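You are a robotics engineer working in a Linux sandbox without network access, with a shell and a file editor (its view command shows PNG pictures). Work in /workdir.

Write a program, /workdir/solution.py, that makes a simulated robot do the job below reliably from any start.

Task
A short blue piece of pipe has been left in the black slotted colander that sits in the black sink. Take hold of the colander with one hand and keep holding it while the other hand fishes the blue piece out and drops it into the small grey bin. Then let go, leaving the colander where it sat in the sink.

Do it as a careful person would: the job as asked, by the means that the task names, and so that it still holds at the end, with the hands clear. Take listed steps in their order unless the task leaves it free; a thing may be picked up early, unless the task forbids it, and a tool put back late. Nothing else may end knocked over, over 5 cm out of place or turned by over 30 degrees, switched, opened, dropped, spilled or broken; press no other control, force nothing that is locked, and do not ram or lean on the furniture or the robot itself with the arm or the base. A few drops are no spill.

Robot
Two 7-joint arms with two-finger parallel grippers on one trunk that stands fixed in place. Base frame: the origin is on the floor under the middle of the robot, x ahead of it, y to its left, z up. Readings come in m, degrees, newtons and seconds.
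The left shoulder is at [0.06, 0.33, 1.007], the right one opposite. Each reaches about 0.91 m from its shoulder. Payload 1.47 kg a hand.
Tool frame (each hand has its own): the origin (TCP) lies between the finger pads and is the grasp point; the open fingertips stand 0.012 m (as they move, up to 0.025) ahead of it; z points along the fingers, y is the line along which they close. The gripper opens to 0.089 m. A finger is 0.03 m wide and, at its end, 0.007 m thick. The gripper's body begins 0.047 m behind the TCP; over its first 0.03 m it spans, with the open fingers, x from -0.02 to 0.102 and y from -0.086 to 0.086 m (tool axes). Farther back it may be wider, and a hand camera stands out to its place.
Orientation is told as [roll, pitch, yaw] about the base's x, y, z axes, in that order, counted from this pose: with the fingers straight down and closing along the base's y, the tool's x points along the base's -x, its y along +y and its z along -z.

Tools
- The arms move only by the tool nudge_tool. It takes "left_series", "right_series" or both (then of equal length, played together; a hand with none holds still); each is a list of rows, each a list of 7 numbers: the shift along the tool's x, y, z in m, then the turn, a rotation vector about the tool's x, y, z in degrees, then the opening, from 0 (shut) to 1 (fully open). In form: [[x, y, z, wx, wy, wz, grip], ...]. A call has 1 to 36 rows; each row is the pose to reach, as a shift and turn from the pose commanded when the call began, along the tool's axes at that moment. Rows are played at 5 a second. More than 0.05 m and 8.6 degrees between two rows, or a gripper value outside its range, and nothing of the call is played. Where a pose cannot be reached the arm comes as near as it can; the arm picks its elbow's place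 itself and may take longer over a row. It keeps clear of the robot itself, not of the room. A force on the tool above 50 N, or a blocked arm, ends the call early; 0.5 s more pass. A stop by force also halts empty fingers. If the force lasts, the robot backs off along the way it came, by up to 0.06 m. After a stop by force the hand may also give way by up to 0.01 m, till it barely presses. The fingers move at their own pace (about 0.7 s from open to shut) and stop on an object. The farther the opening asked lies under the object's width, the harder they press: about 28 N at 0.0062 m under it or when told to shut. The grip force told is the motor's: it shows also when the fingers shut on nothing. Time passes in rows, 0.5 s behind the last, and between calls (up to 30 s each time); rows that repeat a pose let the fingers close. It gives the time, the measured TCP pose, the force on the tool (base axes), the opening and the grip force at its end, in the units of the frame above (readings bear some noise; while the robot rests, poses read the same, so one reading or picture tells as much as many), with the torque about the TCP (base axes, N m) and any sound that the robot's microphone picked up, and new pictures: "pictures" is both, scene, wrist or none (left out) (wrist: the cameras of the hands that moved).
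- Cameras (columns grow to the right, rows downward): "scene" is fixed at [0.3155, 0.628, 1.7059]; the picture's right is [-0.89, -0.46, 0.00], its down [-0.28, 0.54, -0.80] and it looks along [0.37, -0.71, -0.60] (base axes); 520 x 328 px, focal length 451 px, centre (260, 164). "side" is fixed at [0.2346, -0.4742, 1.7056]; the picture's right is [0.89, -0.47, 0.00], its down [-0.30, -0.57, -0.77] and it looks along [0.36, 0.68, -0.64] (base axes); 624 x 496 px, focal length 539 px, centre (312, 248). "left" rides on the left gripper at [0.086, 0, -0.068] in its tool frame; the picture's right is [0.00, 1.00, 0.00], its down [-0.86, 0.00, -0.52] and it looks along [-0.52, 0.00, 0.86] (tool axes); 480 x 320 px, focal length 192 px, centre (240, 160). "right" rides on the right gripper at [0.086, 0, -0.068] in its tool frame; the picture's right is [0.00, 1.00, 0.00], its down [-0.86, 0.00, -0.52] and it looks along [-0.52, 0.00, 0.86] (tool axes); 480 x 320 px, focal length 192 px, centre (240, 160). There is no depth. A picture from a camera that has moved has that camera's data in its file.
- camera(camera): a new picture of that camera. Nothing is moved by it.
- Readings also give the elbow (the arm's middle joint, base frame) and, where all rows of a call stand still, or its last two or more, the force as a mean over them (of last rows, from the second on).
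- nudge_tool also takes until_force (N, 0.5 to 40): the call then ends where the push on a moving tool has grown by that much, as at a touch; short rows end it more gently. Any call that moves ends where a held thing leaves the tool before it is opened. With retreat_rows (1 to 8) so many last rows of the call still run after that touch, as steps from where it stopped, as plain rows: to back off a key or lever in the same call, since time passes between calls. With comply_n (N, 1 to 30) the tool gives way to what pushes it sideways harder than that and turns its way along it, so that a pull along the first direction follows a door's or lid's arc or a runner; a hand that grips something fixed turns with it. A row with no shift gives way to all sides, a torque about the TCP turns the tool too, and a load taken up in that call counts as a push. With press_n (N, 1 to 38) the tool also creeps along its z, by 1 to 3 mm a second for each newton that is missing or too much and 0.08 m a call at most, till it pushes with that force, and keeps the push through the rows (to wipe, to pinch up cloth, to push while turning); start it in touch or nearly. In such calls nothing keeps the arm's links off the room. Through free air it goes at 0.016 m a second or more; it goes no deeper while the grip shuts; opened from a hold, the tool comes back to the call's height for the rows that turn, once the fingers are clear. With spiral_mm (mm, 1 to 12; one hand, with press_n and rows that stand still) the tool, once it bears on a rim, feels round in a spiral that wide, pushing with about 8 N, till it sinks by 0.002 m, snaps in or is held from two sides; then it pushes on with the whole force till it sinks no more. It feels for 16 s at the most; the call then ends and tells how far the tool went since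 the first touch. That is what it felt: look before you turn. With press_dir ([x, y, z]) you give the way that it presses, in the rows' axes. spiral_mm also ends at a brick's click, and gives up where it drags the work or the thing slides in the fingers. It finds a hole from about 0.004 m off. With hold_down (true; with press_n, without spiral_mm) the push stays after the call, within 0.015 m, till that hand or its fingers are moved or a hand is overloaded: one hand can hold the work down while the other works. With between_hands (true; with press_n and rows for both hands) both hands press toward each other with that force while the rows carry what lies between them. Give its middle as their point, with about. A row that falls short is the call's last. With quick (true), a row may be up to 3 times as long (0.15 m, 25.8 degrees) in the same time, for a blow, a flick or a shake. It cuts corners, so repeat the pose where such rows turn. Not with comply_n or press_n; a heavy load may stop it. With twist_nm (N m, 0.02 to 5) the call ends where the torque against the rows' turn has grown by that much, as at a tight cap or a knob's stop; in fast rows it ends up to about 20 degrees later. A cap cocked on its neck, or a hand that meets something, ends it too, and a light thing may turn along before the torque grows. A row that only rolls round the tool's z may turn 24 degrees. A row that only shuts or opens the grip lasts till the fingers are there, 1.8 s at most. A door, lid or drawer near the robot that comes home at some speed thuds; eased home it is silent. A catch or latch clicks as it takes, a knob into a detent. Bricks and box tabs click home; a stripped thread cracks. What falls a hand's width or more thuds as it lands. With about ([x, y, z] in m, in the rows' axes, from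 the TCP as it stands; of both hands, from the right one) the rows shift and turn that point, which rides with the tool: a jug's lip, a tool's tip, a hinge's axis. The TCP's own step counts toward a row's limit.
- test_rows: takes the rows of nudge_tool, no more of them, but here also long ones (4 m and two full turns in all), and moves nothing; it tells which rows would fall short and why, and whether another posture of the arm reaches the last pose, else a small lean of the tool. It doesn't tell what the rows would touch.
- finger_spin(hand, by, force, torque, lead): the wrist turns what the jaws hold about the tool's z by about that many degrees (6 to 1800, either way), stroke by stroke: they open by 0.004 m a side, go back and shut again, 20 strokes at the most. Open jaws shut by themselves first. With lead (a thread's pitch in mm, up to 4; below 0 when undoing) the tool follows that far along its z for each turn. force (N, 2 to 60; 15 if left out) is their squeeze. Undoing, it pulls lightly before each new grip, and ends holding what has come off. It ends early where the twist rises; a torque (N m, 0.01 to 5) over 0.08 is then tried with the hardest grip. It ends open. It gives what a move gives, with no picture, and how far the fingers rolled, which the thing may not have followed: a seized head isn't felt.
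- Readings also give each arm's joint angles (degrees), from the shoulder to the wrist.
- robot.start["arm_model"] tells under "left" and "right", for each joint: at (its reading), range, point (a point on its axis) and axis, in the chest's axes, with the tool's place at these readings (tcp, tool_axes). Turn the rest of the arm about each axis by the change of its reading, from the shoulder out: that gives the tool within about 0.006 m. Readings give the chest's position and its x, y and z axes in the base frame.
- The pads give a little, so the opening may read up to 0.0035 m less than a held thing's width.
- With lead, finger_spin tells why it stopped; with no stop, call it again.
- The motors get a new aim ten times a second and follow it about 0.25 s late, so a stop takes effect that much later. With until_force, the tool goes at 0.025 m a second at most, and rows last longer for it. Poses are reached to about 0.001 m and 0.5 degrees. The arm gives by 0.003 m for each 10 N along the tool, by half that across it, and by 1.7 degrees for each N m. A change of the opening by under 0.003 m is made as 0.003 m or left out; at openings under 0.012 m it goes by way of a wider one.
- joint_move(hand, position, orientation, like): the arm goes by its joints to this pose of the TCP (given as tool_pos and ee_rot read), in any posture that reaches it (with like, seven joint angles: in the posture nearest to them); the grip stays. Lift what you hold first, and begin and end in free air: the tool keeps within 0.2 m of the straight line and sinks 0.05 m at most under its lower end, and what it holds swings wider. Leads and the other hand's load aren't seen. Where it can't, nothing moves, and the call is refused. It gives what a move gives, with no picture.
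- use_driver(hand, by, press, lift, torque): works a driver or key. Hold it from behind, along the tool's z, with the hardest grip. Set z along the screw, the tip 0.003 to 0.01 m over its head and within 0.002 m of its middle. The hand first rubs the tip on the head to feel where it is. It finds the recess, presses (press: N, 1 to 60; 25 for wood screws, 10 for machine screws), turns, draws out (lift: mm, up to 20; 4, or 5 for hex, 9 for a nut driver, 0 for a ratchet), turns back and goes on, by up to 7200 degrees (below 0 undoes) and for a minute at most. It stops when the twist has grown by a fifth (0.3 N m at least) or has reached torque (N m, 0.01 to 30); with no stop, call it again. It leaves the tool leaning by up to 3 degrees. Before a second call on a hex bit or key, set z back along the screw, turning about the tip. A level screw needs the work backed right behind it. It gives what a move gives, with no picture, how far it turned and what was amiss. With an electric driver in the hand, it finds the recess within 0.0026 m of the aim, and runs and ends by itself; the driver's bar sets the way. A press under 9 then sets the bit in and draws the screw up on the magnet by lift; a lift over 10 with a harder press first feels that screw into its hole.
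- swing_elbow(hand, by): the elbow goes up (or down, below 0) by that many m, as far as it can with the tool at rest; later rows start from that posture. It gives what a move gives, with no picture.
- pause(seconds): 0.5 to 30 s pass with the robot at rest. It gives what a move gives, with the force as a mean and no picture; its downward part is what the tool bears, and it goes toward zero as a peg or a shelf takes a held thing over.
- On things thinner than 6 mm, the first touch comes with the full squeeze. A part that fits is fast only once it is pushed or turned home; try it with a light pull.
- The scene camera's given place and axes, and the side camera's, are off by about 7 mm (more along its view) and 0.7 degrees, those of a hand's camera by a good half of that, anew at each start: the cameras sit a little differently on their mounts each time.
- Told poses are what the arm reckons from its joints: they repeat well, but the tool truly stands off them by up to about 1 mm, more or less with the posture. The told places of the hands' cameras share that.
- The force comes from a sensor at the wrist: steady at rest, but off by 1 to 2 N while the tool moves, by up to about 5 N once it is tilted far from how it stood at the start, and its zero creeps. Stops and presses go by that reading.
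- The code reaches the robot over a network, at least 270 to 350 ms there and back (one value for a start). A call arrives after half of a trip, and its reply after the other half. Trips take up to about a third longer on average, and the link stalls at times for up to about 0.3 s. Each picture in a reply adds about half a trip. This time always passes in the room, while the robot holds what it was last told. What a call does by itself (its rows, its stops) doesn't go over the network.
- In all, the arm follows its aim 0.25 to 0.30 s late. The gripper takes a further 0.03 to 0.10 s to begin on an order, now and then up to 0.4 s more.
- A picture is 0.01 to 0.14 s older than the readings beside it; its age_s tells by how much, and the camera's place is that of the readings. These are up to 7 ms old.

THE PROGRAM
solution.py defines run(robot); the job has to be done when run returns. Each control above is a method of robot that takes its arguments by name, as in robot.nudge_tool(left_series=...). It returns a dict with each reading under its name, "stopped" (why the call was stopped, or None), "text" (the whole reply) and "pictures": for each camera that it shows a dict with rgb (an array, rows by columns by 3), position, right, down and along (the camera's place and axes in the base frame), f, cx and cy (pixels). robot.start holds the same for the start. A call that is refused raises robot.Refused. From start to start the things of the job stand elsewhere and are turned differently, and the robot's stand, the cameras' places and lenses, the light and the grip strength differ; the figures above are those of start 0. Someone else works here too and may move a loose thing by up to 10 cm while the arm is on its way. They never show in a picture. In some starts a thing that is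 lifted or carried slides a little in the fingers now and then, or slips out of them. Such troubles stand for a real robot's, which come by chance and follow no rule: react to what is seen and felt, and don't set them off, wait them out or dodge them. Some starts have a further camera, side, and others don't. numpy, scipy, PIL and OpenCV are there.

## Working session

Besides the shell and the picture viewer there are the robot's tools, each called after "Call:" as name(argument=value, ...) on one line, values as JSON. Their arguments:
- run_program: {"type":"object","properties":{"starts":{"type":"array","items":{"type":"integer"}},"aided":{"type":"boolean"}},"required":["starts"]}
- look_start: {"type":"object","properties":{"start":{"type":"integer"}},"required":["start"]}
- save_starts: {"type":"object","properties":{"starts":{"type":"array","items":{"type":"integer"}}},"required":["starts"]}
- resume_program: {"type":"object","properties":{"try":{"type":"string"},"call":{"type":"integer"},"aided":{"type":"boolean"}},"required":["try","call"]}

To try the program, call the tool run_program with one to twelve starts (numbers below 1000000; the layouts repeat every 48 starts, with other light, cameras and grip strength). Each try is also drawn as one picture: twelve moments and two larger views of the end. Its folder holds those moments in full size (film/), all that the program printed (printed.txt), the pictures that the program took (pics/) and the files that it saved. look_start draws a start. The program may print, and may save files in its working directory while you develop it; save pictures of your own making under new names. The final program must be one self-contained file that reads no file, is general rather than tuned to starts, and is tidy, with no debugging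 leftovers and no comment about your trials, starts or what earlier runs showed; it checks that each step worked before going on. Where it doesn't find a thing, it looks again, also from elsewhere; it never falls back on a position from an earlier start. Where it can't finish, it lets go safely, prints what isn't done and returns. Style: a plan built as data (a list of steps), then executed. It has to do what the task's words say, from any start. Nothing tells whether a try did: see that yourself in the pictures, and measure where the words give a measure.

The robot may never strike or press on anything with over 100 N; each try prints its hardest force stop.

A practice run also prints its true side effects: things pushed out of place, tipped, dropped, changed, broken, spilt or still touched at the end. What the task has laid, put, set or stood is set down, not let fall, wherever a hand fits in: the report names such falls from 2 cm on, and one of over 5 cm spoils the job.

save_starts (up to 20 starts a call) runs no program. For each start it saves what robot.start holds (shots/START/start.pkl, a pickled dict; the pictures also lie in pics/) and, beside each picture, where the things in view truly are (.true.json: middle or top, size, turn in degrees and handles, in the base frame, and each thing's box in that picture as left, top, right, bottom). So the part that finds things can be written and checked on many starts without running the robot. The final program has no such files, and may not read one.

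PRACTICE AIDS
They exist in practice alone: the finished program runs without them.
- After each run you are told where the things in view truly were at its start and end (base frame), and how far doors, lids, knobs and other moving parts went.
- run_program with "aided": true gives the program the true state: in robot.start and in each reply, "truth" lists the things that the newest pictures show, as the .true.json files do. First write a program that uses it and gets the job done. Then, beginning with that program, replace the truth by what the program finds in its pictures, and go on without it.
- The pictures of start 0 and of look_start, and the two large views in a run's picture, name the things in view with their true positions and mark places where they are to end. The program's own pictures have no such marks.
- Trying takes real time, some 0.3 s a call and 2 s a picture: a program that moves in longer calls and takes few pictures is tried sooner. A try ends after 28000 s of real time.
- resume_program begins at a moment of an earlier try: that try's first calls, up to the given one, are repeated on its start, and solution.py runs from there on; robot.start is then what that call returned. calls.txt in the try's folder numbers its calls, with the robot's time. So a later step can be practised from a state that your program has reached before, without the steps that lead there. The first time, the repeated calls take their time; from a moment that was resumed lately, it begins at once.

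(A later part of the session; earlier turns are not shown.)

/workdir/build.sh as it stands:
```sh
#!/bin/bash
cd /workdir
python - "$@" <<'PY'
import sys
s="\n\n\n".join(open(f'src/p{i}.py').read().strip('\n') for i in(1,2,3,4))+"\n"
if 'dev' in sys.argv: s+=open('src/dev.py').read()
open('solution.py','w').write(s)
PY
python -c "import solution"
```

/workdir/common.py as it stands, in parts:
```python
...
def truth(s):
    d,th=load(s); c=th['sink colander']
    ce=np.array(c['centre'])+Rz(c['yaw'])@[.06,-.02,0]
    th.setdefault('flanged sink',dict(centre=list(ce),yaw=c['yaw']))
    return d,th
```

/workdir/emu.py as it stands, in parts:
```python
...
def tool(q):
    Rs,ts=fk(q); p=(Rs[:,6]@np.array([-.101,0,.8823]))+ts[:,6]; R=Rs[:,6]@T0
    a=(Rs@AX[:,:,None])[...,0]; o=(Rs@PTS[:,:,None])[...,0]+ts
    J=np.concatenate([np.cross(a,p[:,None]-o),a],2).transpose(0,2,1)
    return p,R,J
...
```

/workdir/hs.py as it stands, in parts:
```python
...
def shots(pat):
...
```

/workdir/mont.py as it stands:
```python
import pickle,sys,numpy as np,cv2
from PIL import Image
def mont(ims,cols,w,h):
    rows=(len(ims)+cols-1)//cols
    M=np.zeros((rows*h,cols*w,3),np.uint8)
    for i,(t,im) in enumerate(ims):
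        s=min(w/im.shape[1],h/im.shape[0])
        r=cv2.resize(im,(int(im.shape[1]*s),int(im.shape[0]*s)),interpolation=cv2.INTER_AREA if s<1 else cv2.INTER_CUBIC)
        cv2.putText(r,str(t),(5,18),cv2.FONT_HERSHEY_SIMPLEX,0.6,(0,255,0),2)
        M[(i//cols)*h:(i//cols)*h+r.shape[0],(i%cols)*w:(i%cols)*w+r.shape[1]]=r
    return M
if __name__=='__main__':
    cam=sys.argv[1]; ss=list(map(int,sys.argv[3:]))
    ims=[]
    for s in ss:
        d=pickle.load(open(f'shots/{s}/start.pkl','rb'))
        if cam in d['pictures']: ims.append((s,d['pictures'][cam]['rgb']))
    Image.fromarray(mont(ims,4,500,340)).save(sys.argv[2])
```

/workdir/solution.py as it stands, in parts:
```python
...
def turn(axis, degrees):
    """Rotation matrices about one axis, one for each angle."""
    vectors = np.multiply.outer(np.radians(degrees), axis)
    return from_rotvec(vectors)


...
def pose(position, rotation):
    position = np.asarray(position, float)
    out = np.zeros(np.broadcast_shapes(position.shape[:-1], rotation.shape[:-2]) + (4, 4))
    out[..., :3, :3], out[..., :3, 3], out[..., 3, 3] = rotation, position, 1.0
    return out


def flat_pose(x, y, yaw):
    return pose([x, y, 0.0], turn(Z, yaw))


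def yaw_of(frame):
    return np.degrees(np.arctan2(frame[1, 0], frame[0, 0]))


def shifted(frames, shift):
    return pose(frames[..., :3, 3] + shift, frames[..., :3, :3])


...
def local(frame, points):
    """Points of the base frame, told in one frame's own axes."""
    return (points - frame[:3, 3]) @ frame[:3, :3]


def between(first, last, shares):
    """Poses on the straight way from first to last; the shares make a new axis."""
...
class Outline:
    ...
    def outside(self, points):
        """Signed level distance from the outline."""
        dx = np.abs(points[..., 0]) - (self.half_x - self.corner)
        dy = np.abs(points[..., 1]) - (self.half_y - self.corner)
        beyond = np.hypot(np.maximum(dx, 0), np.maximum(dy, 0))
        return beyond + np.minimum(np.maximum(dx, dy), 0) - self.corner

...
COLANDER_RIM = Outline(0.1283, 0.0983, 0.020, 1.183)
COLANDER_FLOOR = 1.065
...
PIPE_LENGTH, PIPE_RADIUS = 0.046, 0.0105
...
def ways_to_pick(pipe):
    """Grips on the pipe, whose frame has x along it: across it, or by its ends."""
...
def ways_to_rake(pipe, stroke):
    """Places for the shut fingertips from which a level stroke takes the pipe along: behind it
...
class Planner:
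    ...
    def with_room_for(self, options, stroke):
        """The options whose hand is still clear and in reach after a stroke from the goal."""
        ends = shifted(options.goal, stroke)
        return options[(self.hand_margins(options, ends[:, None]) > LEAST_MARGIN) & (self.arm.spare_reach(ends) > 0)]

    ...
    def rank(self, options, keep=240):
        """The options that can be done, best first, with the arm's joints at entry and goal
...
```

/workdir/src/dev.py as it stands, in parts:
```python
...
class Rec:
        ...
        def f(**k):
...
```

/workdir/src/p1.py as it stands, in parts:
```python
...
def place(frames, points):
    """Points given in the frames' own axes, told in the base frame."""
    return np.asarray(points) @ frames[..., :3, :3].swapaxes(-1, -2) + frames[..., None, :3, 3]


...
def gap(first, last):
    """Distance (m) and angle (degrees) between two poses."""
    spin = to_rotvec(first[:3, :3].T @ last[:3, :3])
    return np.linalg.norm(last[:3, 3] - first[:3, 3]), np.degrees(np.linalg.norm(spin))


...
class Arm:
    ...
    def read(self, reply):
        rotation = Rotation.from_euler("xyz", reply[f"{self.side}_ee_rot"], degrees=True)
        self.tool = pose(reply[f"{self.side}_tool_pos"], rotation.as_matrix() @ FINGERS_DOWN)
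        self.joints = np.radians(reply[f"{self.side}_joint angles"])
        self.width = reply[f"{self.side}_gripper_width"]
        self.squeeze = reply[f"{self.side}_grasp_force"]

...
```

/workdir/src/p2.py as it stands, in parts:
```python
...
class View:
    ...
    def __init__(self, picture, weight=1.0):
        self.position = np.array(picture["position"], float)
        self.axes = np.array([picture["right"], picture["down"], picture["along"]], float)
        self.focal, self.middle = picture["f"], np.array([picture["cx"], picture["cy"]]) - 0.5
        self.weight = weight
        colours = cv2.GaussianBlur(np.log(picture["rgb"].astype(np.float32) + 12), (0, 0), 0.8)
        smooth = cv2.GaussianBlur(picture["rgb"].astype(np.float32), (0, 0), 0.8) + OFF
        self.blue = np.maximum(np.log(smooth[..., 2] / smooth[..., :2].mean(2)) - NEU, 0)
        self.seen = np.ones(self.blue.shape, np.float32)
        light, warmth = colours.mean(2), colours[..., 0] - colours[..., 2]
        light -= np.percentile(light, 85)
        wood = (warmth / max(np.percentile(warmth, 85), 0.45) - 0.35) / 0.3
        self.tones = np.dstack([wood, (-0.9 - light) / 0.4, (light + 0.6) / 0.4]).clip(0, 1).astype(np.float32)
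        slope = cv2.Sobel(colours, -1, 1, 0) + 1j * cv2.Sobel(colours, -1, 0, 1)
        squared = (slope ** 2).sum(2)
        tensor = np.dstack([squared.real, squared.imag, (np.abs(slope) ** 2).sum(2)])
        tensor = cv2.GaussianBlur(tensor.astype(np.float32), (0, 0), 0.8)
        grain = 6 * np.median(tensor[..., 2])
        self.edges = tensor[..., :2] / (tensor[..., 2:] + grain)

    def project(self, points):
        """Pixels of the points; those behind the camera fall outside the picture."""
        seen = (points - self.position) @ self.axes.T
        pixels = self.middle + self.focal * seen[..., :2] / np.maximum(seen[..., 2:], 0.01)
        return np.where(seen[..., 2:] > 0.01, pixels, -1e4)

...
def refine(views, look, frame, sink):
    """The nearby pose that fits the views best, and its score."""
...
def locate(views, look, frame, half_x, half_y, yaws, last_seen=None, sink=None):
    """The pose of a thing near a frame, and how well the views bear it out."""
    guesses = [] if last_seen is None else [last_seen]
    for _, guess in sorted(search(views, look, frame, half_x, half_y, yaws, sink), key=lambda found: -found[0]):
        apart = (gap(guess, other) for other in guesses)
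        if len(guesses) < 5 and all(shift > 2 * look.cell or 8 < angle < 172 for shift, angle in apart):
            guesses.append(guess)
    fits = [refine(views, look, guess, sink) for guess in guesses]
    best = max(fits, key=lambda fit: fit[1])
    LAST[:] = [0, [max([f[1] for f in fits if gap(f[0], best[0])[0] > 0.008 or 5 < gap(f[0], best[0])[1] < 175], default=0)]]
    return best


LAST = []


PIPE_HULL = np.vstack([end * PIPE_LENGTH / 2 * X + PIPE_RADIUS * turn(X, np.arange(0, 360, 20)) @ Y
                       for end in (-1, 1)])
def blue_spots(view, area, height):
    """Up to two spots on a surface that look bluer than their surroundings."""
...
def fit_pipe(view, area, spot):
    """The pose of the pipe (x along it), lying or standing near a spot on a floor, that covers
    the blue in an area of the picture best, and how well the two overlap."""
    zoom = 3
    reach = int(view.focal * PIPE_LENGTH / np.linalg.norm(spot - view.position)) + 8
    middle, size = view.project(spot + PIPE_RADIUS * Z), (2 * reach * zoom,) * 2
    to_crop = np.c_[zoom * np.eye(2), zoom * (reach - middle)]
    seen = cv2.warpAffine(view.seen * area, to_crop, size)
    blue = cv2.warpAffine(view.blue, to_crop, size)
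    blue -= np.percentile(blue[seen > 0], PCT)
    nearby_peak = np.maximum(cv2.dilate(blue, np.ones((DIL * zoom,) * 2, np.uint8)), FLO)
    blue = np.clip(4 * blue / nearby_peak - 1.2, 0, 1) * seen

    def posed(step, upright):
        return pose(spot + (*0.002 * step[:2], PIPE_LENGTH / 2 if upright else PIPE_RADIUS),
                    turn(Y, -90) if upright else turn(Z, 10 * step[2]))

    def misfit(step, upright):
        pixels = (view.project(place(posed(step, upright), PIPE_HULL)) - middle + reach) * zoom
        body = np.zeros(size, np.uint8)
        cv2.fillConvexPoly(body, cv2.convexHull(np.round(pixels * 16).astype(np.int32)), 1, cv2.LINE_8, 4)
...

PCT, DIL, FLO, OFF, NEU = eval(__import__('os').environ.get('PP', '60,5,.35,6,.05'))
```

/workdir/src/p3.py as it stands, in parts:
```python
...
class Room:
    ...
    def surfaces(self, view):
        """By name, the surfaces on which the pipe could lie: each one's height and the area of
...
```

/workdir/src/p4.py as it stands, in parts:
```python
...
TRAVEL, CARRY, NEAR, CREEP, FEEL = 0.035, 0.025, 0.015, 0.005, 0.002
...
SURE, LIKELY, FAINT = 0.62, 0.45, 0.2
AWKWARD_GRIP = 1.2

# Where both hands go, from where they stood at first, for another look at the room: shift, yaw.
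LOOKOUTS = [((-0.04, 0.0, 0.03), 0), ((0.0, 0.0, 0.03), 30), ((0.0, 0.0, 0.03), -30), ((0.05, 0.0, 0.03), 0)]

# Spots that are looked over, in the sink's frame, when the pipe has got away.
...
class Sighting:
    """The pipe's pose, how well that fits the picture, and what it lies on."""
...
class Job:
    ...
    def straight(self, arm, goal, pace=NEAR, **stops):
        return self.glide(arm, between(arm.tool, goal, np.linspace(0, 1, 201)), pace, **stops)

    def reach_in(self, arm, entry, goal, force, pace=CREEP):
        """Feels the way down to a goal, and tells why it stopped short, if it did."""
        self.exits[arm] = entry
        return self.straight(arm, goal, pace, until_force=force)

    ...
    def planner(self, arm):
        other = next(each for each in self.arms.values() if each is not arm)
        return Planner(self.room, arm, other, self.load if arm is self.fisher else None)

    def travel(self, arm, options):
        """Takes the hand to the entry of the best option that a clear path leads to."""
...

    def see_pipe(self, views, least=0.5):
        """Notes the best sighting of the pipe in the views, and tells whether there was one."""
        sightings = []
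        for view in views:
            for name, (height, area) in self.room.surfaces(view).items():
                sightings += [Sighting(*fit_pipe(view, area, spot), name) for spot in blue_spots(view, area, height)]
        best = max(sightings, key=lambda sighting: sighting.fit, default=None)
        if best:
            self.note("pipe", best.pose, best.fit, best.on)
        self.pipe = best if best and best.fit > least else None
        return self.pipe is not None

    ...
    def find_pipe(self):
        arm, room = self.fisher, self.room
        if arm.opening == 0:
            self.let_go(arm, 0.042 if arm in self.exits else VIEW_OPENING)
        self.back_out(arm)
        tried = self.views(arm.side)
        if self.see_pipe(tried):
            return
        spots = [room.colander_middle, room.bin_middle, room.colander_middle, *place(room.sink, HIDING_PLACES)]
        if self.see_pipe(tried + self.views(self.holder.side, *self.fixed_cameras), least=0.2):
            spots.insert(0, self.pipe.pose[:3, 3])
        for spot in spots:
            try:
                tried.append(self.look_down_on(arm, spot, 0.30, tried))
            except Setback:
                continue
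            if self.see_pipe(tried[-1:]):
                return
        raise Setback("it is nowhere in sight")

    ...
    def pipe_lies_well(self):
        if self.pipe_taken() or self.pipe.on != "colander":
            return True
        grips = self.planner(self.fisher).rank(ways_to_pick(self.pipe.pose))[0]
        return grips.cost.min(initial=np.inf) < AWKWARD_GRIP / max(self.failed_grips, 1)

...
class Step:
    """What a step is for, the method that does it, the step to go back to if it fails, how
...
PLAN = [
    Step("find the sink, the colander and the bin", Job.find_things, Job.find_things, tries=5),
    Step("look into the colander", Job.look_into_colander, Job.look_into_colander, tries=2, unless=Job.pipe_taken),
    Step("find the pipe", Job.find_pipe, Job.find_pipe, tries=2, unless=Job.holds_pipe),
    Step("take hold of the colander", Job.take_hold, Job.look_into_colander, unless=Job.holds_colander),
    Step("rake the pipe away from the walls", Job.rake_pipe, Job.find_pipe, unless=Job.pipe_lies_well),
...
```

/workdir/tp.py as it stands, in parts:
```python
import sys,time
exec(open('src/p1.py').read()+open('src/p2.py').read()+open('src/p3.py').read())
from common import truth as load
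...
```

```bash
cd /workdir && cat t7.py; echo ------; cat v7.py; echo -----; cat hs.py; echo -----; cat src/dev.py; echo ----; cat src/exp.py; echo; ls runs | tail -50
```

```text
from hs import *
TR=[];FA=[];MISS=[]
for tag,job,c,mk,th,rgb in shots(sys.argv[1]):
    if job.load is not None or int(tag.split(':')[1])<5: continue
    v=mk(); T=th['pipe offcut']; P=pose(T['centre'],turn(Z,T.get('yaw',0))); on='bin' if T['centre'][2]<1 else 'colander'; S=job.room.surfaces(v)
    sh=share_in_sight(v,S[on][1],P); got=False
    for n,(h,a) in S.items():
        for spot in blue_spots(v,a,h):
            F,fit=fit_pipe(v,a,spot); e=err(F,T); m=v.silhouette(place(F,PIPE_HULL))&a&(v.seen>0)
            b=v.blue[m].mean() if m.any() else 0
            if np.hypot(*e[:2])<25:
                if not got and sh>.9 and c in job.arms and job.arms[c].squeeze<5: TR.append((fit,b,np.hypot(*e[:2]),abs(e[2]),tag))
                got=True
            elif fit>.25: FA.append((round(fit,2),round(float(b),2),n,tag))
    if not got and sh>.9: MISS.append(tag)
A=np.array([t[:4] for t in TR]); print(len(A),'fit,blue,err,yaw\n',np.percentile(A,[0,5,50,95,100],axis=0).T)
print('low',[(round(t[0],2),round(float(t[1]),2),t[4]) for t in sorted(TR)[:4]]); print('false',len(FA),sorted(FA)[::-1][:7]); print('miss',MISS)
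------
from hs import *
want=sys.argv[2:]; ims=[]
for tag,job,c,mk,th,rgb in shots(sys.argv[1]):
    if not any(w in tag for w in want): continue
    v=mk(); N=[]; job.note=lambda *w:N.append(w); job.see_pipe([v]); im=(255*(rgb/255)**.7).astype(np.uint8).copy()
    for n,(h,a) in job.room.surfaces(v).items():
        cv2.drawContours(im,cv2.findContours(a.astype(np.uint8),cv2.RETR_LIST,cv2.CHAIN_APPROX_NONE)[0],-1,(0,255,0),1)
    if N: cv2.polylines(im,[cv2.convexHull(v.project(place(N[-1][1],PIPE_HULL*1.4)).astype(np.int32))],True,(255,0,0),1)
    im=cv2.resize(im,(480,320)); cv2.putText(im,tag[4:]+(' %.2f'%N[-1][2] if N else ''),(3,14),0,.5,(255,255,0),1); ims.append(im)
rows=[np.hstack((ims+[ims[0]*0]*3)[i:i+3]) for i in range(0,len(ims),3)]
Image.fromarray(np.vstack(rows)).save('view/b1.png')
-----
import sys,time,pickle,glob,os
exec("\n".join(open(f'/workdir/src/p{i}.py').read() for i in(1,2,3,4)))
from common import truth as load
from PIL import Image
from mont import mont
np.set_printoptions(precision=2,suppress=True,linewidth=190)
def fp(t): return flat_pose(*t['centre'][:2],t['yaw'])
def err(F,t,mod=180): return np.r_[(F[:2,3]-t['centre'][:2])*1000,(yaw_of(F)-t.get('yaw',0)+mod/2)%mod-mod/2].round(1)
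class Fake:
    def camera(s,camera): return s.r
def shots(pat):
    "yields (tag, job, camera, view, truth, rgb)"
    for f in sorted(glob.glob(pat+'/log.pkl')):
        L=pickle.load(open(f,'rb')); R=Fake(); R.start=L[0][2]; s=int(f.split('start')[1].split('/')[0].split('_')[0])
        job=Job(R); th=load(s%48)[1]; th.update({t['name']:t for t in R.start.get('truth',[])})
        job.room.sink=fp(th['flanged sink'])
        for i,(n,k,r) in enumerate(L):
            th.update({t['name']:t for t in r.get('truth') or []})
            job.room.colander=fp(th['sink colander']); job.room.bin=fp(th['parts bin'])
            if 'left_tool_pos' in r:
                for a in job.arms.values(): a.read(r)
            if n=='camera':
                job.load=None
                for a in job.arms.values():
                    if a.squeeze>5 and a.width>.012: job.fisher=a; job.load=pose([0,0,.012],turn(Z,90 if a.width>.035 else 0))
                R.r=r; c=k['camera']
                yield f"{f.split('/')[1]}:{i}:{c}",job,c,(lambda c=c: job.views(c)[0]),dict(th),r['pictures'][c]['rgb']
-----


# ---- development wrapper
import pickle, time, traceback
class Rec:
    def __init__(s, r):
        s.r, s.start, s.Refused, s.log, s.n = r, r.start, r.Refused, [("start", {}, r.start)], 0
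        s.truth = {t["name"]: t for t in r.start.get("truth", [])}; s.time = 0; s.gf = 0; s.lines = []
    def moved(s, o, t):
        c = s.truth["sink colander"]; F = flat_pose(*c["centre"][:2], c["yaw"]); d = np.linalg.norm(np.subtract(o["centre"], t["centre"]))
        if d > .02 or t["name"] != "pipe offcut": print("  MOVED", t["name"], "%.0fmm to" % (d * 1000), (local(F, np.array(t["centre"])) * 1000).round(), "yaw", round((t.get("yaw", 0) - c["yaw"] + 90) % 180 - 90), "call", s.n)
    def __getattr__(s, name):
        def f(**k):
            s.n += 1
            r = getattr(s.r, name)(**k); s.log.append((name, k, r)); s.time = r.get("time", s.time)
            for t in r.get("truth", None) or []:
                o = s.truth.get(t["name"])
                if o and t["name"] in ("parts bin", "sink colander", "pipe offcut") and not (t["name"] == "pipe offcut" and min(r.get("left_grasp_force", s.gf), r.get("right_grasp_force", s.gf)) + s.gf > 5) and np.linalg.norm(np.subtract(o["centre"], t["centre"])) > .006: s.moved(o, t)
                s.truth[t["name"]] = t
            if "left_grasp_force" in r: s.gf = min(r["left_grasp_force"], r["right_grasp_force"])
            if r.get("stopped"): print("  stop@%d" % s.n, r["stopped"][:70], r["left_tool_pos" if "left_series" in k else "right_tool_pos"])
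            if name == "nudge_tool":
                h = "left" if "left_series" in k else "right"
                s.lines.append("%d t=%.1f %s rows %d pos %s J %s w %.4f gf %.0f F %s %s" % (s.n, s.time, h, len(k[h + "_series"]), r[h + "_tool_pos"], np.round(r[h + "_joint angles"]), r[h + "_gripper_width"], r[h + "_grasp_force"], r[h + "_ft_force"], r["stopped"] or ""))
            return r
        return f
def _note(self, name, F, *vals):
    R = self.robot; t = R.truth.get({"colander": "sink colander", "bin": "parts bin", "pipe": "pipe offcut", "sink": "flanged sink"}[name])
    e = "" if t is None else "err %s yaw %.1f" % (((F[:2, 3] - t["centre"][:2]) * 1000).round(1), (yaw_of(F) - t.get("yaw", 0) + 90) % 180 - 90)
    R.lines.append("   %d see %s %s %.0f %s %s" % (R.n, name, F[:3, 3].round(3), yaw_of(F), [round(float(v), 2) if not isinstance(v, str) else v for v in vals], e))
Job.note = _note
_route = Planner.route
def _r(self, option, *a):
    t = time.time(); p = _route(self, option, *a)
    REC[0].lines.append("   route %s cost %.2f margin %.2f optcost %.2f open %.3f lean %.0f t %.1f" % (self.arm.side, self.last[0], self.last[2], option.cost, option.opening, np.degrees(np.arccos(-option.goal[2, 2])), time.time() - t))
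    return p
Planner.route = _r
REC = [None]
_run = run
def run(robot):
    R = REC[0] = Rec(robot)
    try: _run(R)
    except Exception: traceback.print_exc(file=__import__("sys").stdout)
    print("calls", R.n, "time", R.time)
    pickle.dump(R.log, open("log.pkl", "wb")); open("trace.txt", "w").write("\n".join(R.lines) + "\n")
----


def _exp(self):
    global SPOTS
    arm = self.fisher; R = self.robot
    def where():
        c = R.truth["sink colander"]; t = R.truth["pipe offcut"]
        return "%s yaw %d col %s" % ((local(flat_pose(*c["centre"][:2], c["yaw"]), np.array(t["centre"])) * 1000).round()[:2], (t.get("yaw", 0) - c["yaw"] + 90) % 180 - 90, c["centre"][:2])
    for spot, ang, L, mode in SCRIPT:
        SPOTS = lambda s: (s[spot],)
        way = turn(Z, yaw_of(aligned(self.pipe.pose, self.room.colander)) + ang) @ X
        try: o = self.travel(arm, ways_to_rake(self.pipe.pose, way))
        except Setback as e: print(spot, ang, e); continue
        self.straight(arm, between(o.entry, o.goal, (0.85,))[0])
        self.exits[arm] = o.entry
        st = self.straight(arm, o.goal, 0.002, until_force=3)
        F1 = R.log[-1][2][arm.side + "_ft_force"]; z = arm.tool[2, 3] - o.goal[2, 3]
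        if mode == "press": s2 = self.straight(arm, shifted(arm.tool, way * L), CREEP, press_n=5, press_dir=(-arm.tool[2, :3]).tolist())
        else:
            if st: self.straight(arm, shifted(arm.tool, -mode * Z))
            s2 = self.straight(arm, shifted(arm.tool, way * L - (mode * Z * 0 if st else 0)), CREEP, until_force=15)
        F2 = R.log[-1][2][arm.side + "_ft_force"]; z2 = arm.tool[2, 3] - o.goal[2, 3]
        self.straight(arm, shifted(arm.tool, 0.02 * Z))
        self.find_pipe()
        print(spot, ang, L, mode, "lean %.0f" % np.degrees(np.arccos(-o.goal[2, 2])), "stop", bool(st), F1, "dz %.1f" % (z * 1000), "|", s2 and s2[:40], F2, "dz %.1f" % (z2 * 1000), where())
    SPOTS = lambda s: s
SCRIPT = [(2, 0, .04, "press"), (2, 180, .04, .0015), (3, 0, .04, .0015), (0, 180, .04, 0), (0, 90, .03, 0), (2, 270, .03, .0015), (2, 90, .03, "press"), (1, 270, .03, 0)]
PLAN.insert(4, Step("exp", _exp, _exp, tries=1))

008_start0
008_start1
008_start2
008_start21
008_start3
008_start4
008_start40
008_start44
008_start5
008_start6
008_start7
008_start8
009_start0
009_start10
009_start11
009_start12
009_start13
009_start14
009_start2
009_start21
009_start3
009_start5
009_start7
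009_start9
010_start13
010_start15
010_start16
010_start17
010_start18
010_start19
010_start20
010_start22
010_start23
010_start24
010_start25
010_start26
011_start27
011_start28
011_start30
011_start31
011_start32
011_start33
011_start34
011_start35
011_start36
011_start37
011_start38
011_start39
012_start1
012_start16
```

```bash
cd /workdir && python v7.py 'runs/009_start9' :21: :19: :23: 2>&1 | tail -3; grep -n "see pipe" runs/009_start9/trace.txt; cat runs/009_start9/printed.txt
```

```text
8:   8 see pipe [ 0.65  -0.26   1.076] 91 [0.79, 'colander'] err [-0.2 -0.4] yaw 0.8
20:   19 see pipe [ 0.65  -0.257  1.076] 88 [0.83, 'colander'] err [-1.2  1.7] yaw -3.4
22:   21 see pipe [ 0.65  -0.258  1.076] 91 [0.87, 'colander'] err [-0.6  1.1] yaw -0.3
33:   33 see pipe [ 0.367 -0.141  0.914] 120 [0.91, 'bin'] err [-0.8 -0.2] yaw -0.4
42:   42 see pipe [ 0.367 -0.142  0.914] 120 [0.92, 'bin'] err [-0.6 -1.2] yaw -0.1
Done: the pipe is in the bin and the colander is where it sat.
calls 43 time 92.9
```

View /workdir/view/b1.png

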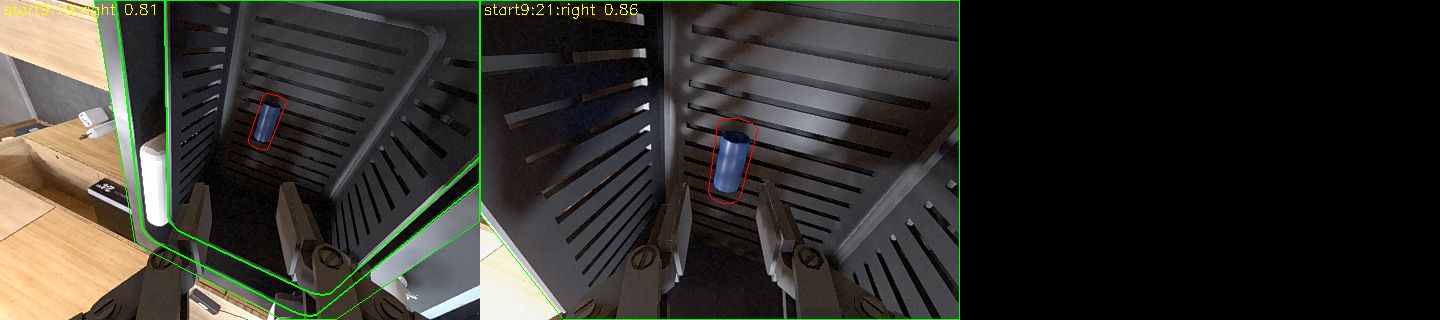

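```bash
cd /workdir && (for p in 60,5,.28,6,.05; do echo $p; PP=$p python t7.py 'runs/009*'; PP=$p python t7.py 'runs/012*'; done) > /tmp/a.txt 2>&1 &
cd /workdir && (for p in 60,5,.28,6,.05; do echo $p; PP=$p python t7.py 'runs/010*';  PP=$p python t7.py 'runs/011*'; done) > /tmp/b.txt 2>&1; wait; cat /tmp/a.txt /tmp/b.txt
```

```text
60,5,.28,6,.05
110 fit,blue,err,yaw
 [[0.61 0.73 0.85 0.94 0.96]
 [0.39 0.44 0.59 0.77 0.87]
 [0.32 0.64 2.31 4.06 5.48]
 [0.   0.1  0.8  3.15 4.3 ]]
low [(np.float64(0.61), 0.55, '009_start11:44:right'), (np.float64(0.61), 0.55, '009_start11:43:right'), (np.float64(0.69), 0.78, '009_start3:7:right'), (np.float64(0.71), 0.78, '009_start3:6:right')]
false 4 [(np.float64(0.63), 0.34, 'colander', '009_start9:21:right'), (np.float64(0.39), 0.21, 'colander', '009_start3:20:right'), (np.float64(0.31), 0.08, 'colander', '009_start13:22:right'), (np.float64(0.3), 0.13, 'colander', '009_start9:7:right')]
miss []
42 fit,blue,err,yaw
 [[ 0.38  0.6   0.75  0.83  0.85]
 [ 0.12  0.14  0.27  0.64  0.64]
 [ 0.28  0.43  2.08  4.45  6.82]
 [ 0.2   0.3   1.75 10.41 18.9 ]]
low [(np.float64(0.38), 0.12, '012_start16:68:left'), (np.float64(0.42), 0.13, '012_start1:113:right'), (np.float64(0.6), 0.16, '012_start16:49:left'), (np.float64(0.6), 0.19, '012_start1:143:right')]
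false 0 []
miss ['012_start16:65:side']
60,5,.28,6,.05
107 fit,blue,err,yaw
 [[0.52 0.73 0.87 0.95 0.96]
 [0.24 0.39 0.57 0.78 0.84]
 [0.22 0.5  2.15 3.99 9.55]
 [0.   0.1  0.9  3.64 5.3 ]]
low [(np.float64(0.52), 0.53, '010_start22:41:right'), (np.float64(0.53), 0.53, '010_start22:40:right'), (np.float64(0.7), 0.48, '010_start23:54:left'), (np.float64(0.71), 0.48, '010_start23:53:left')]
false 6 [(np.float64(0.58), 0.18, 'sink', '010_start20:46:left'), (np.float64(0.56), 0.18, 'sink', '010_start20:41:left'), (np.float64(0.39), 0.18, 'colander', '010_start20:22:right'), (np.float64(0.38), 0.08, 'colander', '010_start13:22:right'), (np.float64(0.32), 0.08, 'colander', '010_start16:20:left'), (np.float64(0.29), 0.16, 'colander', '010_start26:22:right')]
miss []
103 fit,blue,err,yaw
 [[0.48 0.74 0.83 0.94 0.95]
 [0.24 0.38 0.59 0.74 0.82]
 [0.22 0.51 1.92 3.84 4.9 ]
 [0.   0.1  0.9  3.17 5.7 ]]
low [(np.float64(0.48), 0.7, '011_start31:44:right'), (np.float64(0.53), 0.68, '011_start31:43:right'), (np.float64(0.67), 0.39, '011_start34:20:left'), (np.float64(0.7), 0.24, '011_start28:34:right')]
false 5 [(np.float64(0.66), 0.2, 'colander', '011_start28:21:right'), (np.float64(0.56), 0.33, 'colander', '011_start37:22:right'), (np.float64(0.44), 0.11, 'colander', '011_start38:22:right'), (np.float64(0.36), 0.26, 'colander', '011_start36:21:right'), (np.float64(0.28), 0.08, 'colander', '011_start27:21:right')]
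miss []
```

```bash
cd /workdir && cat > v8.py <<'E'
from hs import *
ims=[]
for spec in sys.argv[1:]:
  run_,call=spec.split(':')
  for tag,job,c,mk,th,rgb in shots('runs/'+run_):
    if tag.split(':')[1]!=call: continue
    v=mk(); N=[]; job.note=lambda *w:N.append(w); job.see_pipe([v]); im=(255*(rgb/255)**.7).astype(np.uint8).copy()
    for n,(h,a) in job.room.surfaces(v).items():
        cv2.drawContours(im,cv2.findContours(a.astype(np.uint8),cv2.RETR_LIST,cv2.CHAIN_APPROX_NONE)[0],-1,(0,255,0),1)
    if N: cv2.polylines(im,[cv2.convexHull(v.project(place(N[-1][1],PIPE_HULL*1.4)).astype(np.int32))],True,(255,0,0),1)
    im[v.seen==0]=im[v.seen==0]*np.array([1,.6,1])
    im=cv2.resize(im,(480,320)); cv2.putText(im,tag[4:]+(' %.2f'%N[-1][2] if N else ''),(3,14),0,.5,(255,255,0),1); ims.append(im)
rows=[np.hstack((ims+[ims[0]*0]*3)[i:i+3]) for i in range(0,len(ims),3)]
Image.fromarray(np.vstack(rows)).save('view/b1.png')
E
PP=60,5,.28,6,.05 python v8.py 011_start31:44 010_start22:41 009_start11:44 011_start28:21 011_start37:22 012_start16:68
```

```text
(no output)
```

View /workdir/view/b1.png

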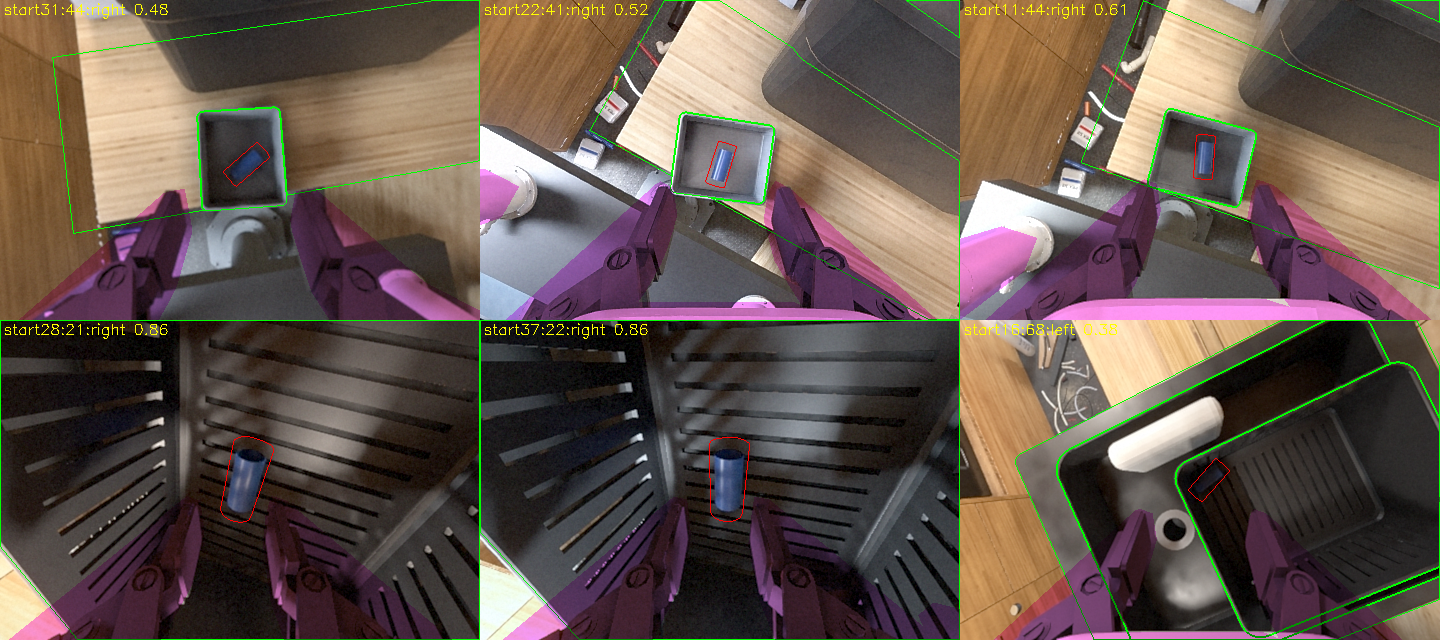

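```bash
cd /workdir && python - <<'E'
s=open('src/p2.py').read()
s=s.replace("""    blue -= np.percentile(blue[seen > 0], PCT)
    nearby_peak = np.maximum(cv2.dilate(blue, np.ones((DIL * zoom,) * 2, np.uint8)), FLO)
    blue = np.clip(4 * blue / nearby_peak - 1.2, 0, 1) * seen
""","""    blue -= np.percentile(blue[seen > 0], 60)
    nearby_peak = cv2.dilate(blue, np.ones((5 * zoom,) * 2, np.uint8))
    nearby_peak = np.maximum(nearby_peak, max(PCT * nearby_peak[reach * zoom, reach * zoom], FLO))
    blue = np.clip(4 * blue / nearby_peak - 1.2, 0, 1) * seen
""")
open('src/p2.py','w').write(s)
E
sed -i 's/np.float64//; s/round(fit,2),round(float(b),2),n,tag/round(float(fit),2),round(float(b),2),n,tag/; s/round(t\[0\],2)/round(float(t[0]),2)/' t7.py
(for p in .6,5,.26,6,.05; do echo $p; PP=$p python t7.py 'runs/009*'; PP=$p python t7.py 'runs/012*'; done) > /tmp/a.txt 2>&1 &
(for p in .6,5,.26,6,.05; do echo $p; PP=$p python t7.py 'runs/010*';  PP=$p python t7.py 'runs/011*'; done) > /tmp/b.txt 2>&1; wait; cat /tmp/a.txt /tmp/b.txt
```

```text
.6,5,.26,6,.05
110 fit,blue,err,yaw
 [[0.73 0.74 0.85 0.94 0.96]
 [0.39 0.44 0.59 0.77 0.87]
 [0.32 0.65 2.34 4.01 5.48]
 [0.   0.1  0.9  3.2  4.7 ]]
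low [(0.73, 0.7, '009_start2:8:right'), (0.73, 0.79, '009_start12:8:right'), (0.73, 0.69, '009_start2:7:right'), (0.73, 0.78, '009_start12:7:right')]
false 5 [(0.62, 0.34, 'colander', '009_start9:21:right'), (0.37, 0.2, 'colander', '009_start3:20:right'), (0.33, 0.08, 'colander', '009_start13:22:right'), (0.29, 0.13, 'colander', '009_start9:7:right'), (0.27, 0.11, 'colander', '009_start9:8:right')]
miss []
42 fit,blue,err,yaw
 [[ 0.36  0.48  0.74  0.82  0.83]
 [ 0.12  0.15  0.27  0.64  0.64]
 [ 0.42  0.68  2.16  4.63  6.84]
 [ 0.2   0.3   1.95 12.4  15.7 ]]
low [(0.36, 0.13, '012_start1:113:right'), (0.39, 0.12, '012_start16:68:left'), (0.48, 0.24, '012_start1:93:right'), (0.58, 0.19, '012_start1:145:right')]
false 1 [(0.4, 0.29, 'colander', '012_start16:46:side')]
miss ['012_start16:46:side', '012_start16:65:side']
.6,5,.26,6,.05
107 fit,blue,err,yaw
 [[0.72 0.75 0.87 0.95 0.95]
 [0.24 0.39 0.57 0.78 0.84]
 [0.22 0.4  2.19 3.99 9.73]
 [0.   0.1  1.   3.44 5.3 ]]
low [(0.72, 0.83, '010_start26:9:right'), (0.72, 0.83, '010_start26:8:right'), (0.75, 0.81, '010_start20:9:right'), (0.75, 0.81, '010_start20:8:right')]
false 6 [(0.58, 0.18, 'sink', '010_start20:46:left'), (0.57, 0.18, 'sink', '010_start20:41:left'), (0.4, 0.18, 'colander', '010_start20:22:right'), (0.4, 0.09, 'colander', '010_start13:22:right'), (0.37, 0.08, 'colander', '010_start16:20:left'), (0.31, 0.16, 'colander', '010_start26:22:right')]
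miss []
103 fit,blue,err,yaw
 [[0.66 0.74 0.84 0.94 0.96]
 [0.24 0.38 0.59 0.74 0.82]
 [0.2  0.52 1.99 3.84 4.6 ]
 [0.   0.1  0.9  2.9  5.9 ]]
low [(0.66, 0.39, '011_start34:20:left'), (0.67, 0.5, '011_start34:12:right'), (0.7, 0.24, '011_start28:34:right'), (0.74, 0.72, '011_start33:11:left')]
false 6 [(0.66, 0.2, 'colander', '011_start28:21:right'), (0.55, 0.33, 'colander', '011_start37:22:right'), (0.45, 0.11, 'colander', '011_start38:22:right'), (0.35, 0.26, 'colander', '011_start36:21:right'), (0.31, 0.08, 'colander', '011_start27:21:right'), (0.29, 0.12, 'colander', '011_start39:21:right')]
miss []
```

```bash
cd /workdir && python - <<'E'
s=open('src/p2.py').read()
s=s.replace("max(PCT * nearby_peak[reach * zoom, reach * zoom], FLO)","max(0.6 * nearby_peak[reach * zoom, reach * zoom], 0.26)")
s=s.replace("(0, 0), 0.8) + OFF","(0, 0), 0.8) + 6").replace("- NEU, 0)","- 0.05, 0)")
s=s[:s.index("\n\n\nPCT, DIL")]+"\n"
s=s.replace("""    fits = [refine(views, look, guess, sink) for guess in guesses]
    best = max(fits, key=lambda fit: fit[1])
    LAST[:] = [0, [max([f[1] for f in fits if gap(f[0], best[0])[0] > 0.008 or 5 < gap(f[0], best[0])[1] < 175], default=0)]]
    return best


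LAST = []
""","""    return max((refine(views, look, guess, sink) for guess in guesses), key=lambda fit: fit[1])
""")
open('src/p2.py','w').write(s)
E
cat > t8.py <<'E'
from hs import *
FA=[];n=0
for tag,job,c,mk,th,rgb in shots(sys.argv[1]):
    T=th['pipe offcut']
    if T['centre'][2]<1 and job.load is None: continue
    v=mk(); S=job.room.surfaces(v)
    for nm,(h,a) in S.items():
        if nm=='colander': continue
        n+= nm=='bin' and a.any()
        for spot in blue_spots(v,a,h):
            F,fit=fit_pipe(v,a,spot)
            if fit>.2: FA.append((round(float(fit),2),nm,tag))
print(n,len(FA),sorted(FA)[::-1][:25])
E
(python t8.py 'runs/009*' > /tmp/a.txt 2>&1; python t8.py 'runs/011*' >> /tmp/a.txt 2>&1) & python t8.py 'runs/010*' > /tmp/b.txt 2>&1; wait; cat /tmp/a.txt /tmp/b.txt
```

```text
118 10 [(0.55, 'sink', '009_start9:28:side'), (0.49, 'bin', '009_start13:56:right'), (0.48, 'bin', '009_start13:63:right'), (0.45, 'bin', '009_start13:28:right'), (0.43, 'bin', '009_start13:49:right'), (0.43, 'bin', '009_start13:42:right'), (0.43, 'bin', '009_start13:35:right'), (0.4, 'bin', '009_start12:26:right'), (0.36, 'bin', '009_start10:26:right'), (0.23, 'sink', '009_start3:1:left')]
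103 7 [(0.59, 'bin', '011_start31:28:right'), (0.33, 'bin', '011_start39:27:right'), (0.3, 'sink', '011_start36:28:scene'), (0.29, 'sink', '011_start37:4:side'), (0.28, 'sink', '011_start36:1:left'), (0.26, 'bin', '011_start35:28:right'), (0.22, 'bin', '011_start38:28:right')]
103 8 [(0.47, 'bin', '010_start26:27:right'), (0.37, 'flange', '010_start17:32:scene'), (0.35, 'flange', '010_start17:3:scene'), (0.33, 'bin', '010_start13:28:right'), (0.32, 'sink', '010_start25:1:left'), (0.31, 'sink', '010_start26:1:left'), (0.29, 'sink', '010_start26:4:side'), (0.23, 'sink', '010_start20:1:left')]
```

```bash
cd /workdir && python v8.py 011_start31:28 009_start13:56 010_start26:27 009_start9:28 009_start12:26 010_start20:46
```

```text
(no output)
```

View /workdir/view/b1.png

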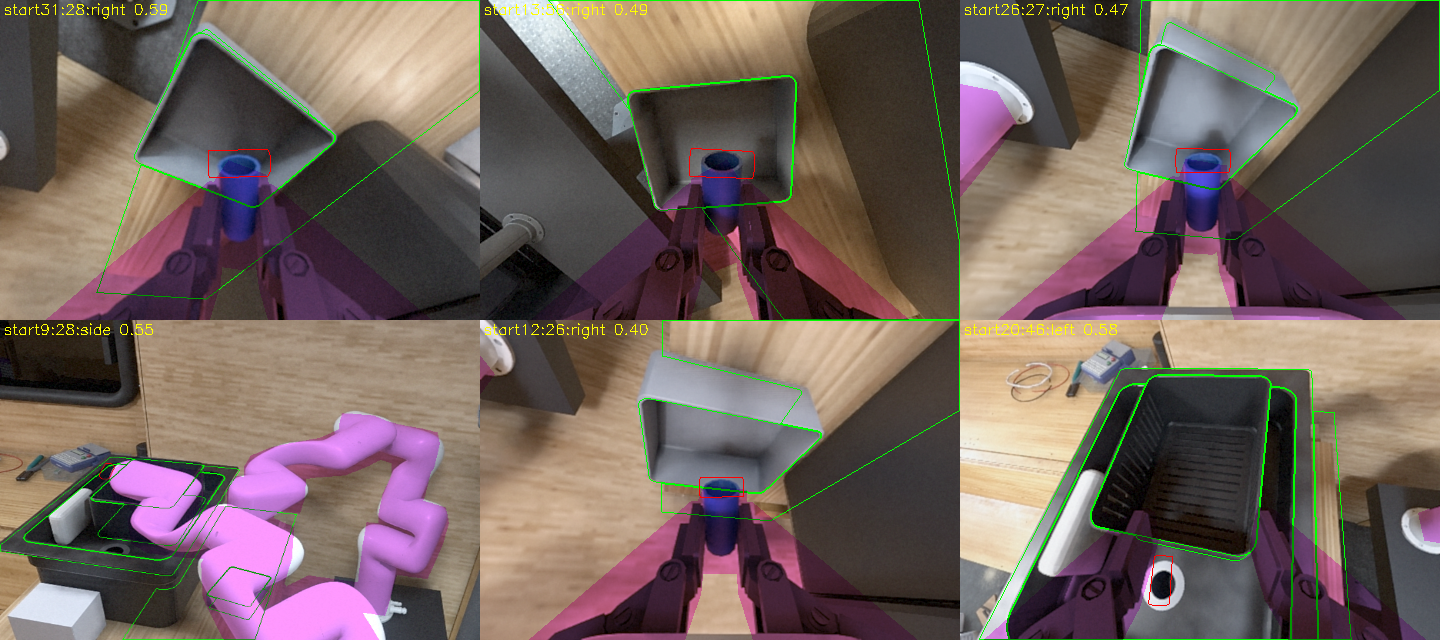

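```bash
cd /workdir && python - <<'E'
s=open('src/p4.py').read()
s=s.replace('''    def see_pipe(self, views, least=0.5):
        """Notes the best sighting of the pipe in the views, and tells whether there was one."""
        sightings = []
        for view in views:
            for name, (height, area) in self.room.surfaces(view).items():
                sightings += [Sighting(*fit_pipe(view, area, spot), name) for spot in blue_spots(view, area, height)]
''','''    def see_pipe(self, views, least=0.35):
        """Notes the best sighting of the pipe in the views, and tells whether there was one."""
        sightings = []
        for view in views:
            for name, (height, area) in self.room.surfaces(view).items():
                for spot in blue_spots(view, area, height):
                    found, fit = fit_pipe(view, area, spot)
                    sightings.append(Sighting(found, fit - DOUBT[name], name))
''')
s=s.replace("self.fixed_cameras), least=0.2)","self.fixed_cameras), least=0.1)")
s=s.replace('''AWKWARD_GRIP = 1.2
''','''AWKWARD_GRIP = 1.2

# How much better than in the colander a blue spot has to fit before it is taken for the pipe.
DOUBT = {"colander": 0.0, "bin": 0.1, "sink": 0.25, "flange": 0.25, "bench": 0.2}
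''')
open('src/p4.py','w').write(s)
E
cat > src/exp.py <<'E'


def _where(R):
    c = R.truth["sink colander"]; t = R.truth["pipe offcut"]
    return "%s yaw %d col %s" % ((local(flat_pose(*c["centre"][:2], c["yaw"]), np.array(t["centre"])) * 1000).round()[:2], (t.get("yaw", 0) - c["yaw"] + 90) % 180 - 90, c["centre"][:2])

def _exp(self):
    "carry the pipe to an awkward place"
    if getattr(self, "_done", 0): return
    self._done = 1
    arm, R, room = self.fisher, self.robot, self.room
    rng = np.random.default_rng(int(abs(R.start["pictures"]["scene"]["f"]) * 1000))
    pl = self.planner(arm)
    for _ in range(40):
        u, v, yaw = rng.uniform(-.105, .105), rng.uniform(-.08, .07), rng.uniform(-60, 60)
        P = room.colander @ pose([u, v, COLANDER_FLOOR + PIPE_RADIUS], turn(Z, yaw))
        if np.hypot(u, v + .03) > .105 or COLANDER_RIM.outside(local(room.colander, place(P, PIPE_HULL))).max() > -.006: continue
        c = pl.rank(ways_to_pick(P))[0].cost.min(initial=9)
        if c > AWKWARD_GRIP: break
    print("target", round(u * 1000), round(v * 1000), round(yaw), c)
    for k in range(5):
        d = P[:3, 3] - self.pipe.pose[:3, 3]; d[2] = 0
        if np.linalg.norm(d) < .012: break
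        ways = turn(Z, yaw_of(self.pipe.pose) + np.arange(0, 360, 90)) @ X
        L = ways @ d; i = L.argmax(); stroke = ways[i] * L[i]
        try:
            for share in (1, .8, .6, .4):
                o = pl.with_room_for(ways_to_rake(self.pipe.pose, stroke), stroke * share)
                if len(self.planner(arm).rank(o)[0]): break
            o = self.travel(arm, o)
        except Setback as e: print(e); break
        self.straight(arm, between(o.entry, o.goal, (0.8,))[0])
        st = self.reach_in(arm, o.entry, o.goal, 3, FEEL)
        stops = {"press_n": 5, "press_dir": (-arm.tool[2, :3]).tolist()} if st and i in (0, 2) else {"until_force": 6}
        self.straight(arm, shifted(arm.tool, stroke * share), CREEP, **stops)
        self.straight(arm, shifted(arm.tool, 0.02 * Z), CREEP)
        self.find_pipe()
        print(" pushed to", _where(R), "call", R.n)
        if not self.pipe_lies_well(): break
    print("lies well", self.pipe_lies_well(), "call", R.n)
PLAN.insert(4, Step("exp", _exp, _exp, tries=1))
E
./build.sh dev && cat src/exp.py >> solution.py && python -c "import solution"; cat mc.py
```

```text
# Monte Carlo of moved pipes: is there a pick with a route, and a drop after it?
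from tq import *
import copy,io,contextlib
rng=np.random.default_rng(int(os.environ.get('SEED',0)))
def sample():
    while True:
        r=rng.uniform(.04,.1); a=rng.uniform(0,2*np.pi); yaw=rng.choice([0,rng.uniform(-60,60)])
        p=np.array([r*np.cos(a),-.03+r*np.sin(a)]); c,s=abs(np.cos(np.radians(yaw))),abs(np.sin(np.radians(yaw)))
        lim=np.array([.1255-.023*c-.0105*s,.0955-.023*s-.0105*c])
        if (abs(p)<lim-.003).all(): break
    if yaw and rng.random()<.6:
        p=np.clip(p+rng.normal(0,.03)*np.array([-np.sin(np.radians(yaw)),np.cos(np.radians(yaw))]),-lim,lim)
    return p,yaw
def first(pl,opts):
    o,_,lw=pl.rank(opts)
    for i in (0,1,2,5,12,30):
        if i<len(o):
            p=pl.route(o[i],lw[i])
            if p is not None: emul(pl.arm,p[::8]); return o[i],i
    return None,len(o)
def rake(room,f,h,pipe):
    ways=turn(Z,yaw_of(pipe)+np.arange(0,360,45))@X; L=np.minimum(ways@(room.colander_middle-pipe[:3,3]),.06)
    for k in np.argsort(-L,kind='stable')[:4]:
        if L[k]<.012: continue
        o,i=first(Planner(room,f,h),ways_to_rake(pipe,ways[k]))
        if o is not None: return shifted(pipe,ways[k]*L[k]),'r%d:%.1f'%(k,o.cost)
    return None,'norake'
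if __name__=='__main__':
  for s in map(int,sys.argv[2:]):
    with contextlib.redirect_stdout(io.StringIO()):
        room,f0,h=setup(s); o=go(room,Planner(room,f0,h),ways_to_pick(room.colander@pose([0,-.03,1.0755],np.eye(3))),'p')
    bad=[];costs=[]
    for n in range(int(sys.argv[1])):
        p,yaw=sample(); pipe=room.colander@pose([*p,1.0755],turn(Z,yaw)); f=copy.copy(f0)
        o,i=first(Planner(room,f,h),ways_to_pick(pipe)); tag='(%d,%d,%d)'%(*p*1000,yaw)
        for _ in range(3):
            if o is not None and o.cost<float(os.environ.get('LIM',9)): break
            q,w=rake(room,f,h,pipe); tag+=w
            if q is None: break
            pipe=q; o,i=first(Planner(room,f,h),ways_to_pick(pipe))
        if o is not None and tag[-1]!=')': print('   ok',tag,'%.1f'%o.cost)
        if o is None: bad.append(('route' if i else 'pick' if not len(Planner(room,f).rank(ways_to_pick(pipe))[0]) else 'holder')+tag); continue
        costs.append(o.cost); line(f,o.goal); held=np.linalg.inv(o.goal)@pipe; line(f,o.entry)
        d,i=first(Planner(room,f,h,held),ways_to_drop(room.bin_middle,SHALLOW_RISE,held,o.opening))
        if d is None: bad.append('drop%d'%i+tag)
    print(s,'bad',len(bad),' '.join(bad),'cost>1: %d'%(np.array(costs)>1).sum(),flush=True)
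```

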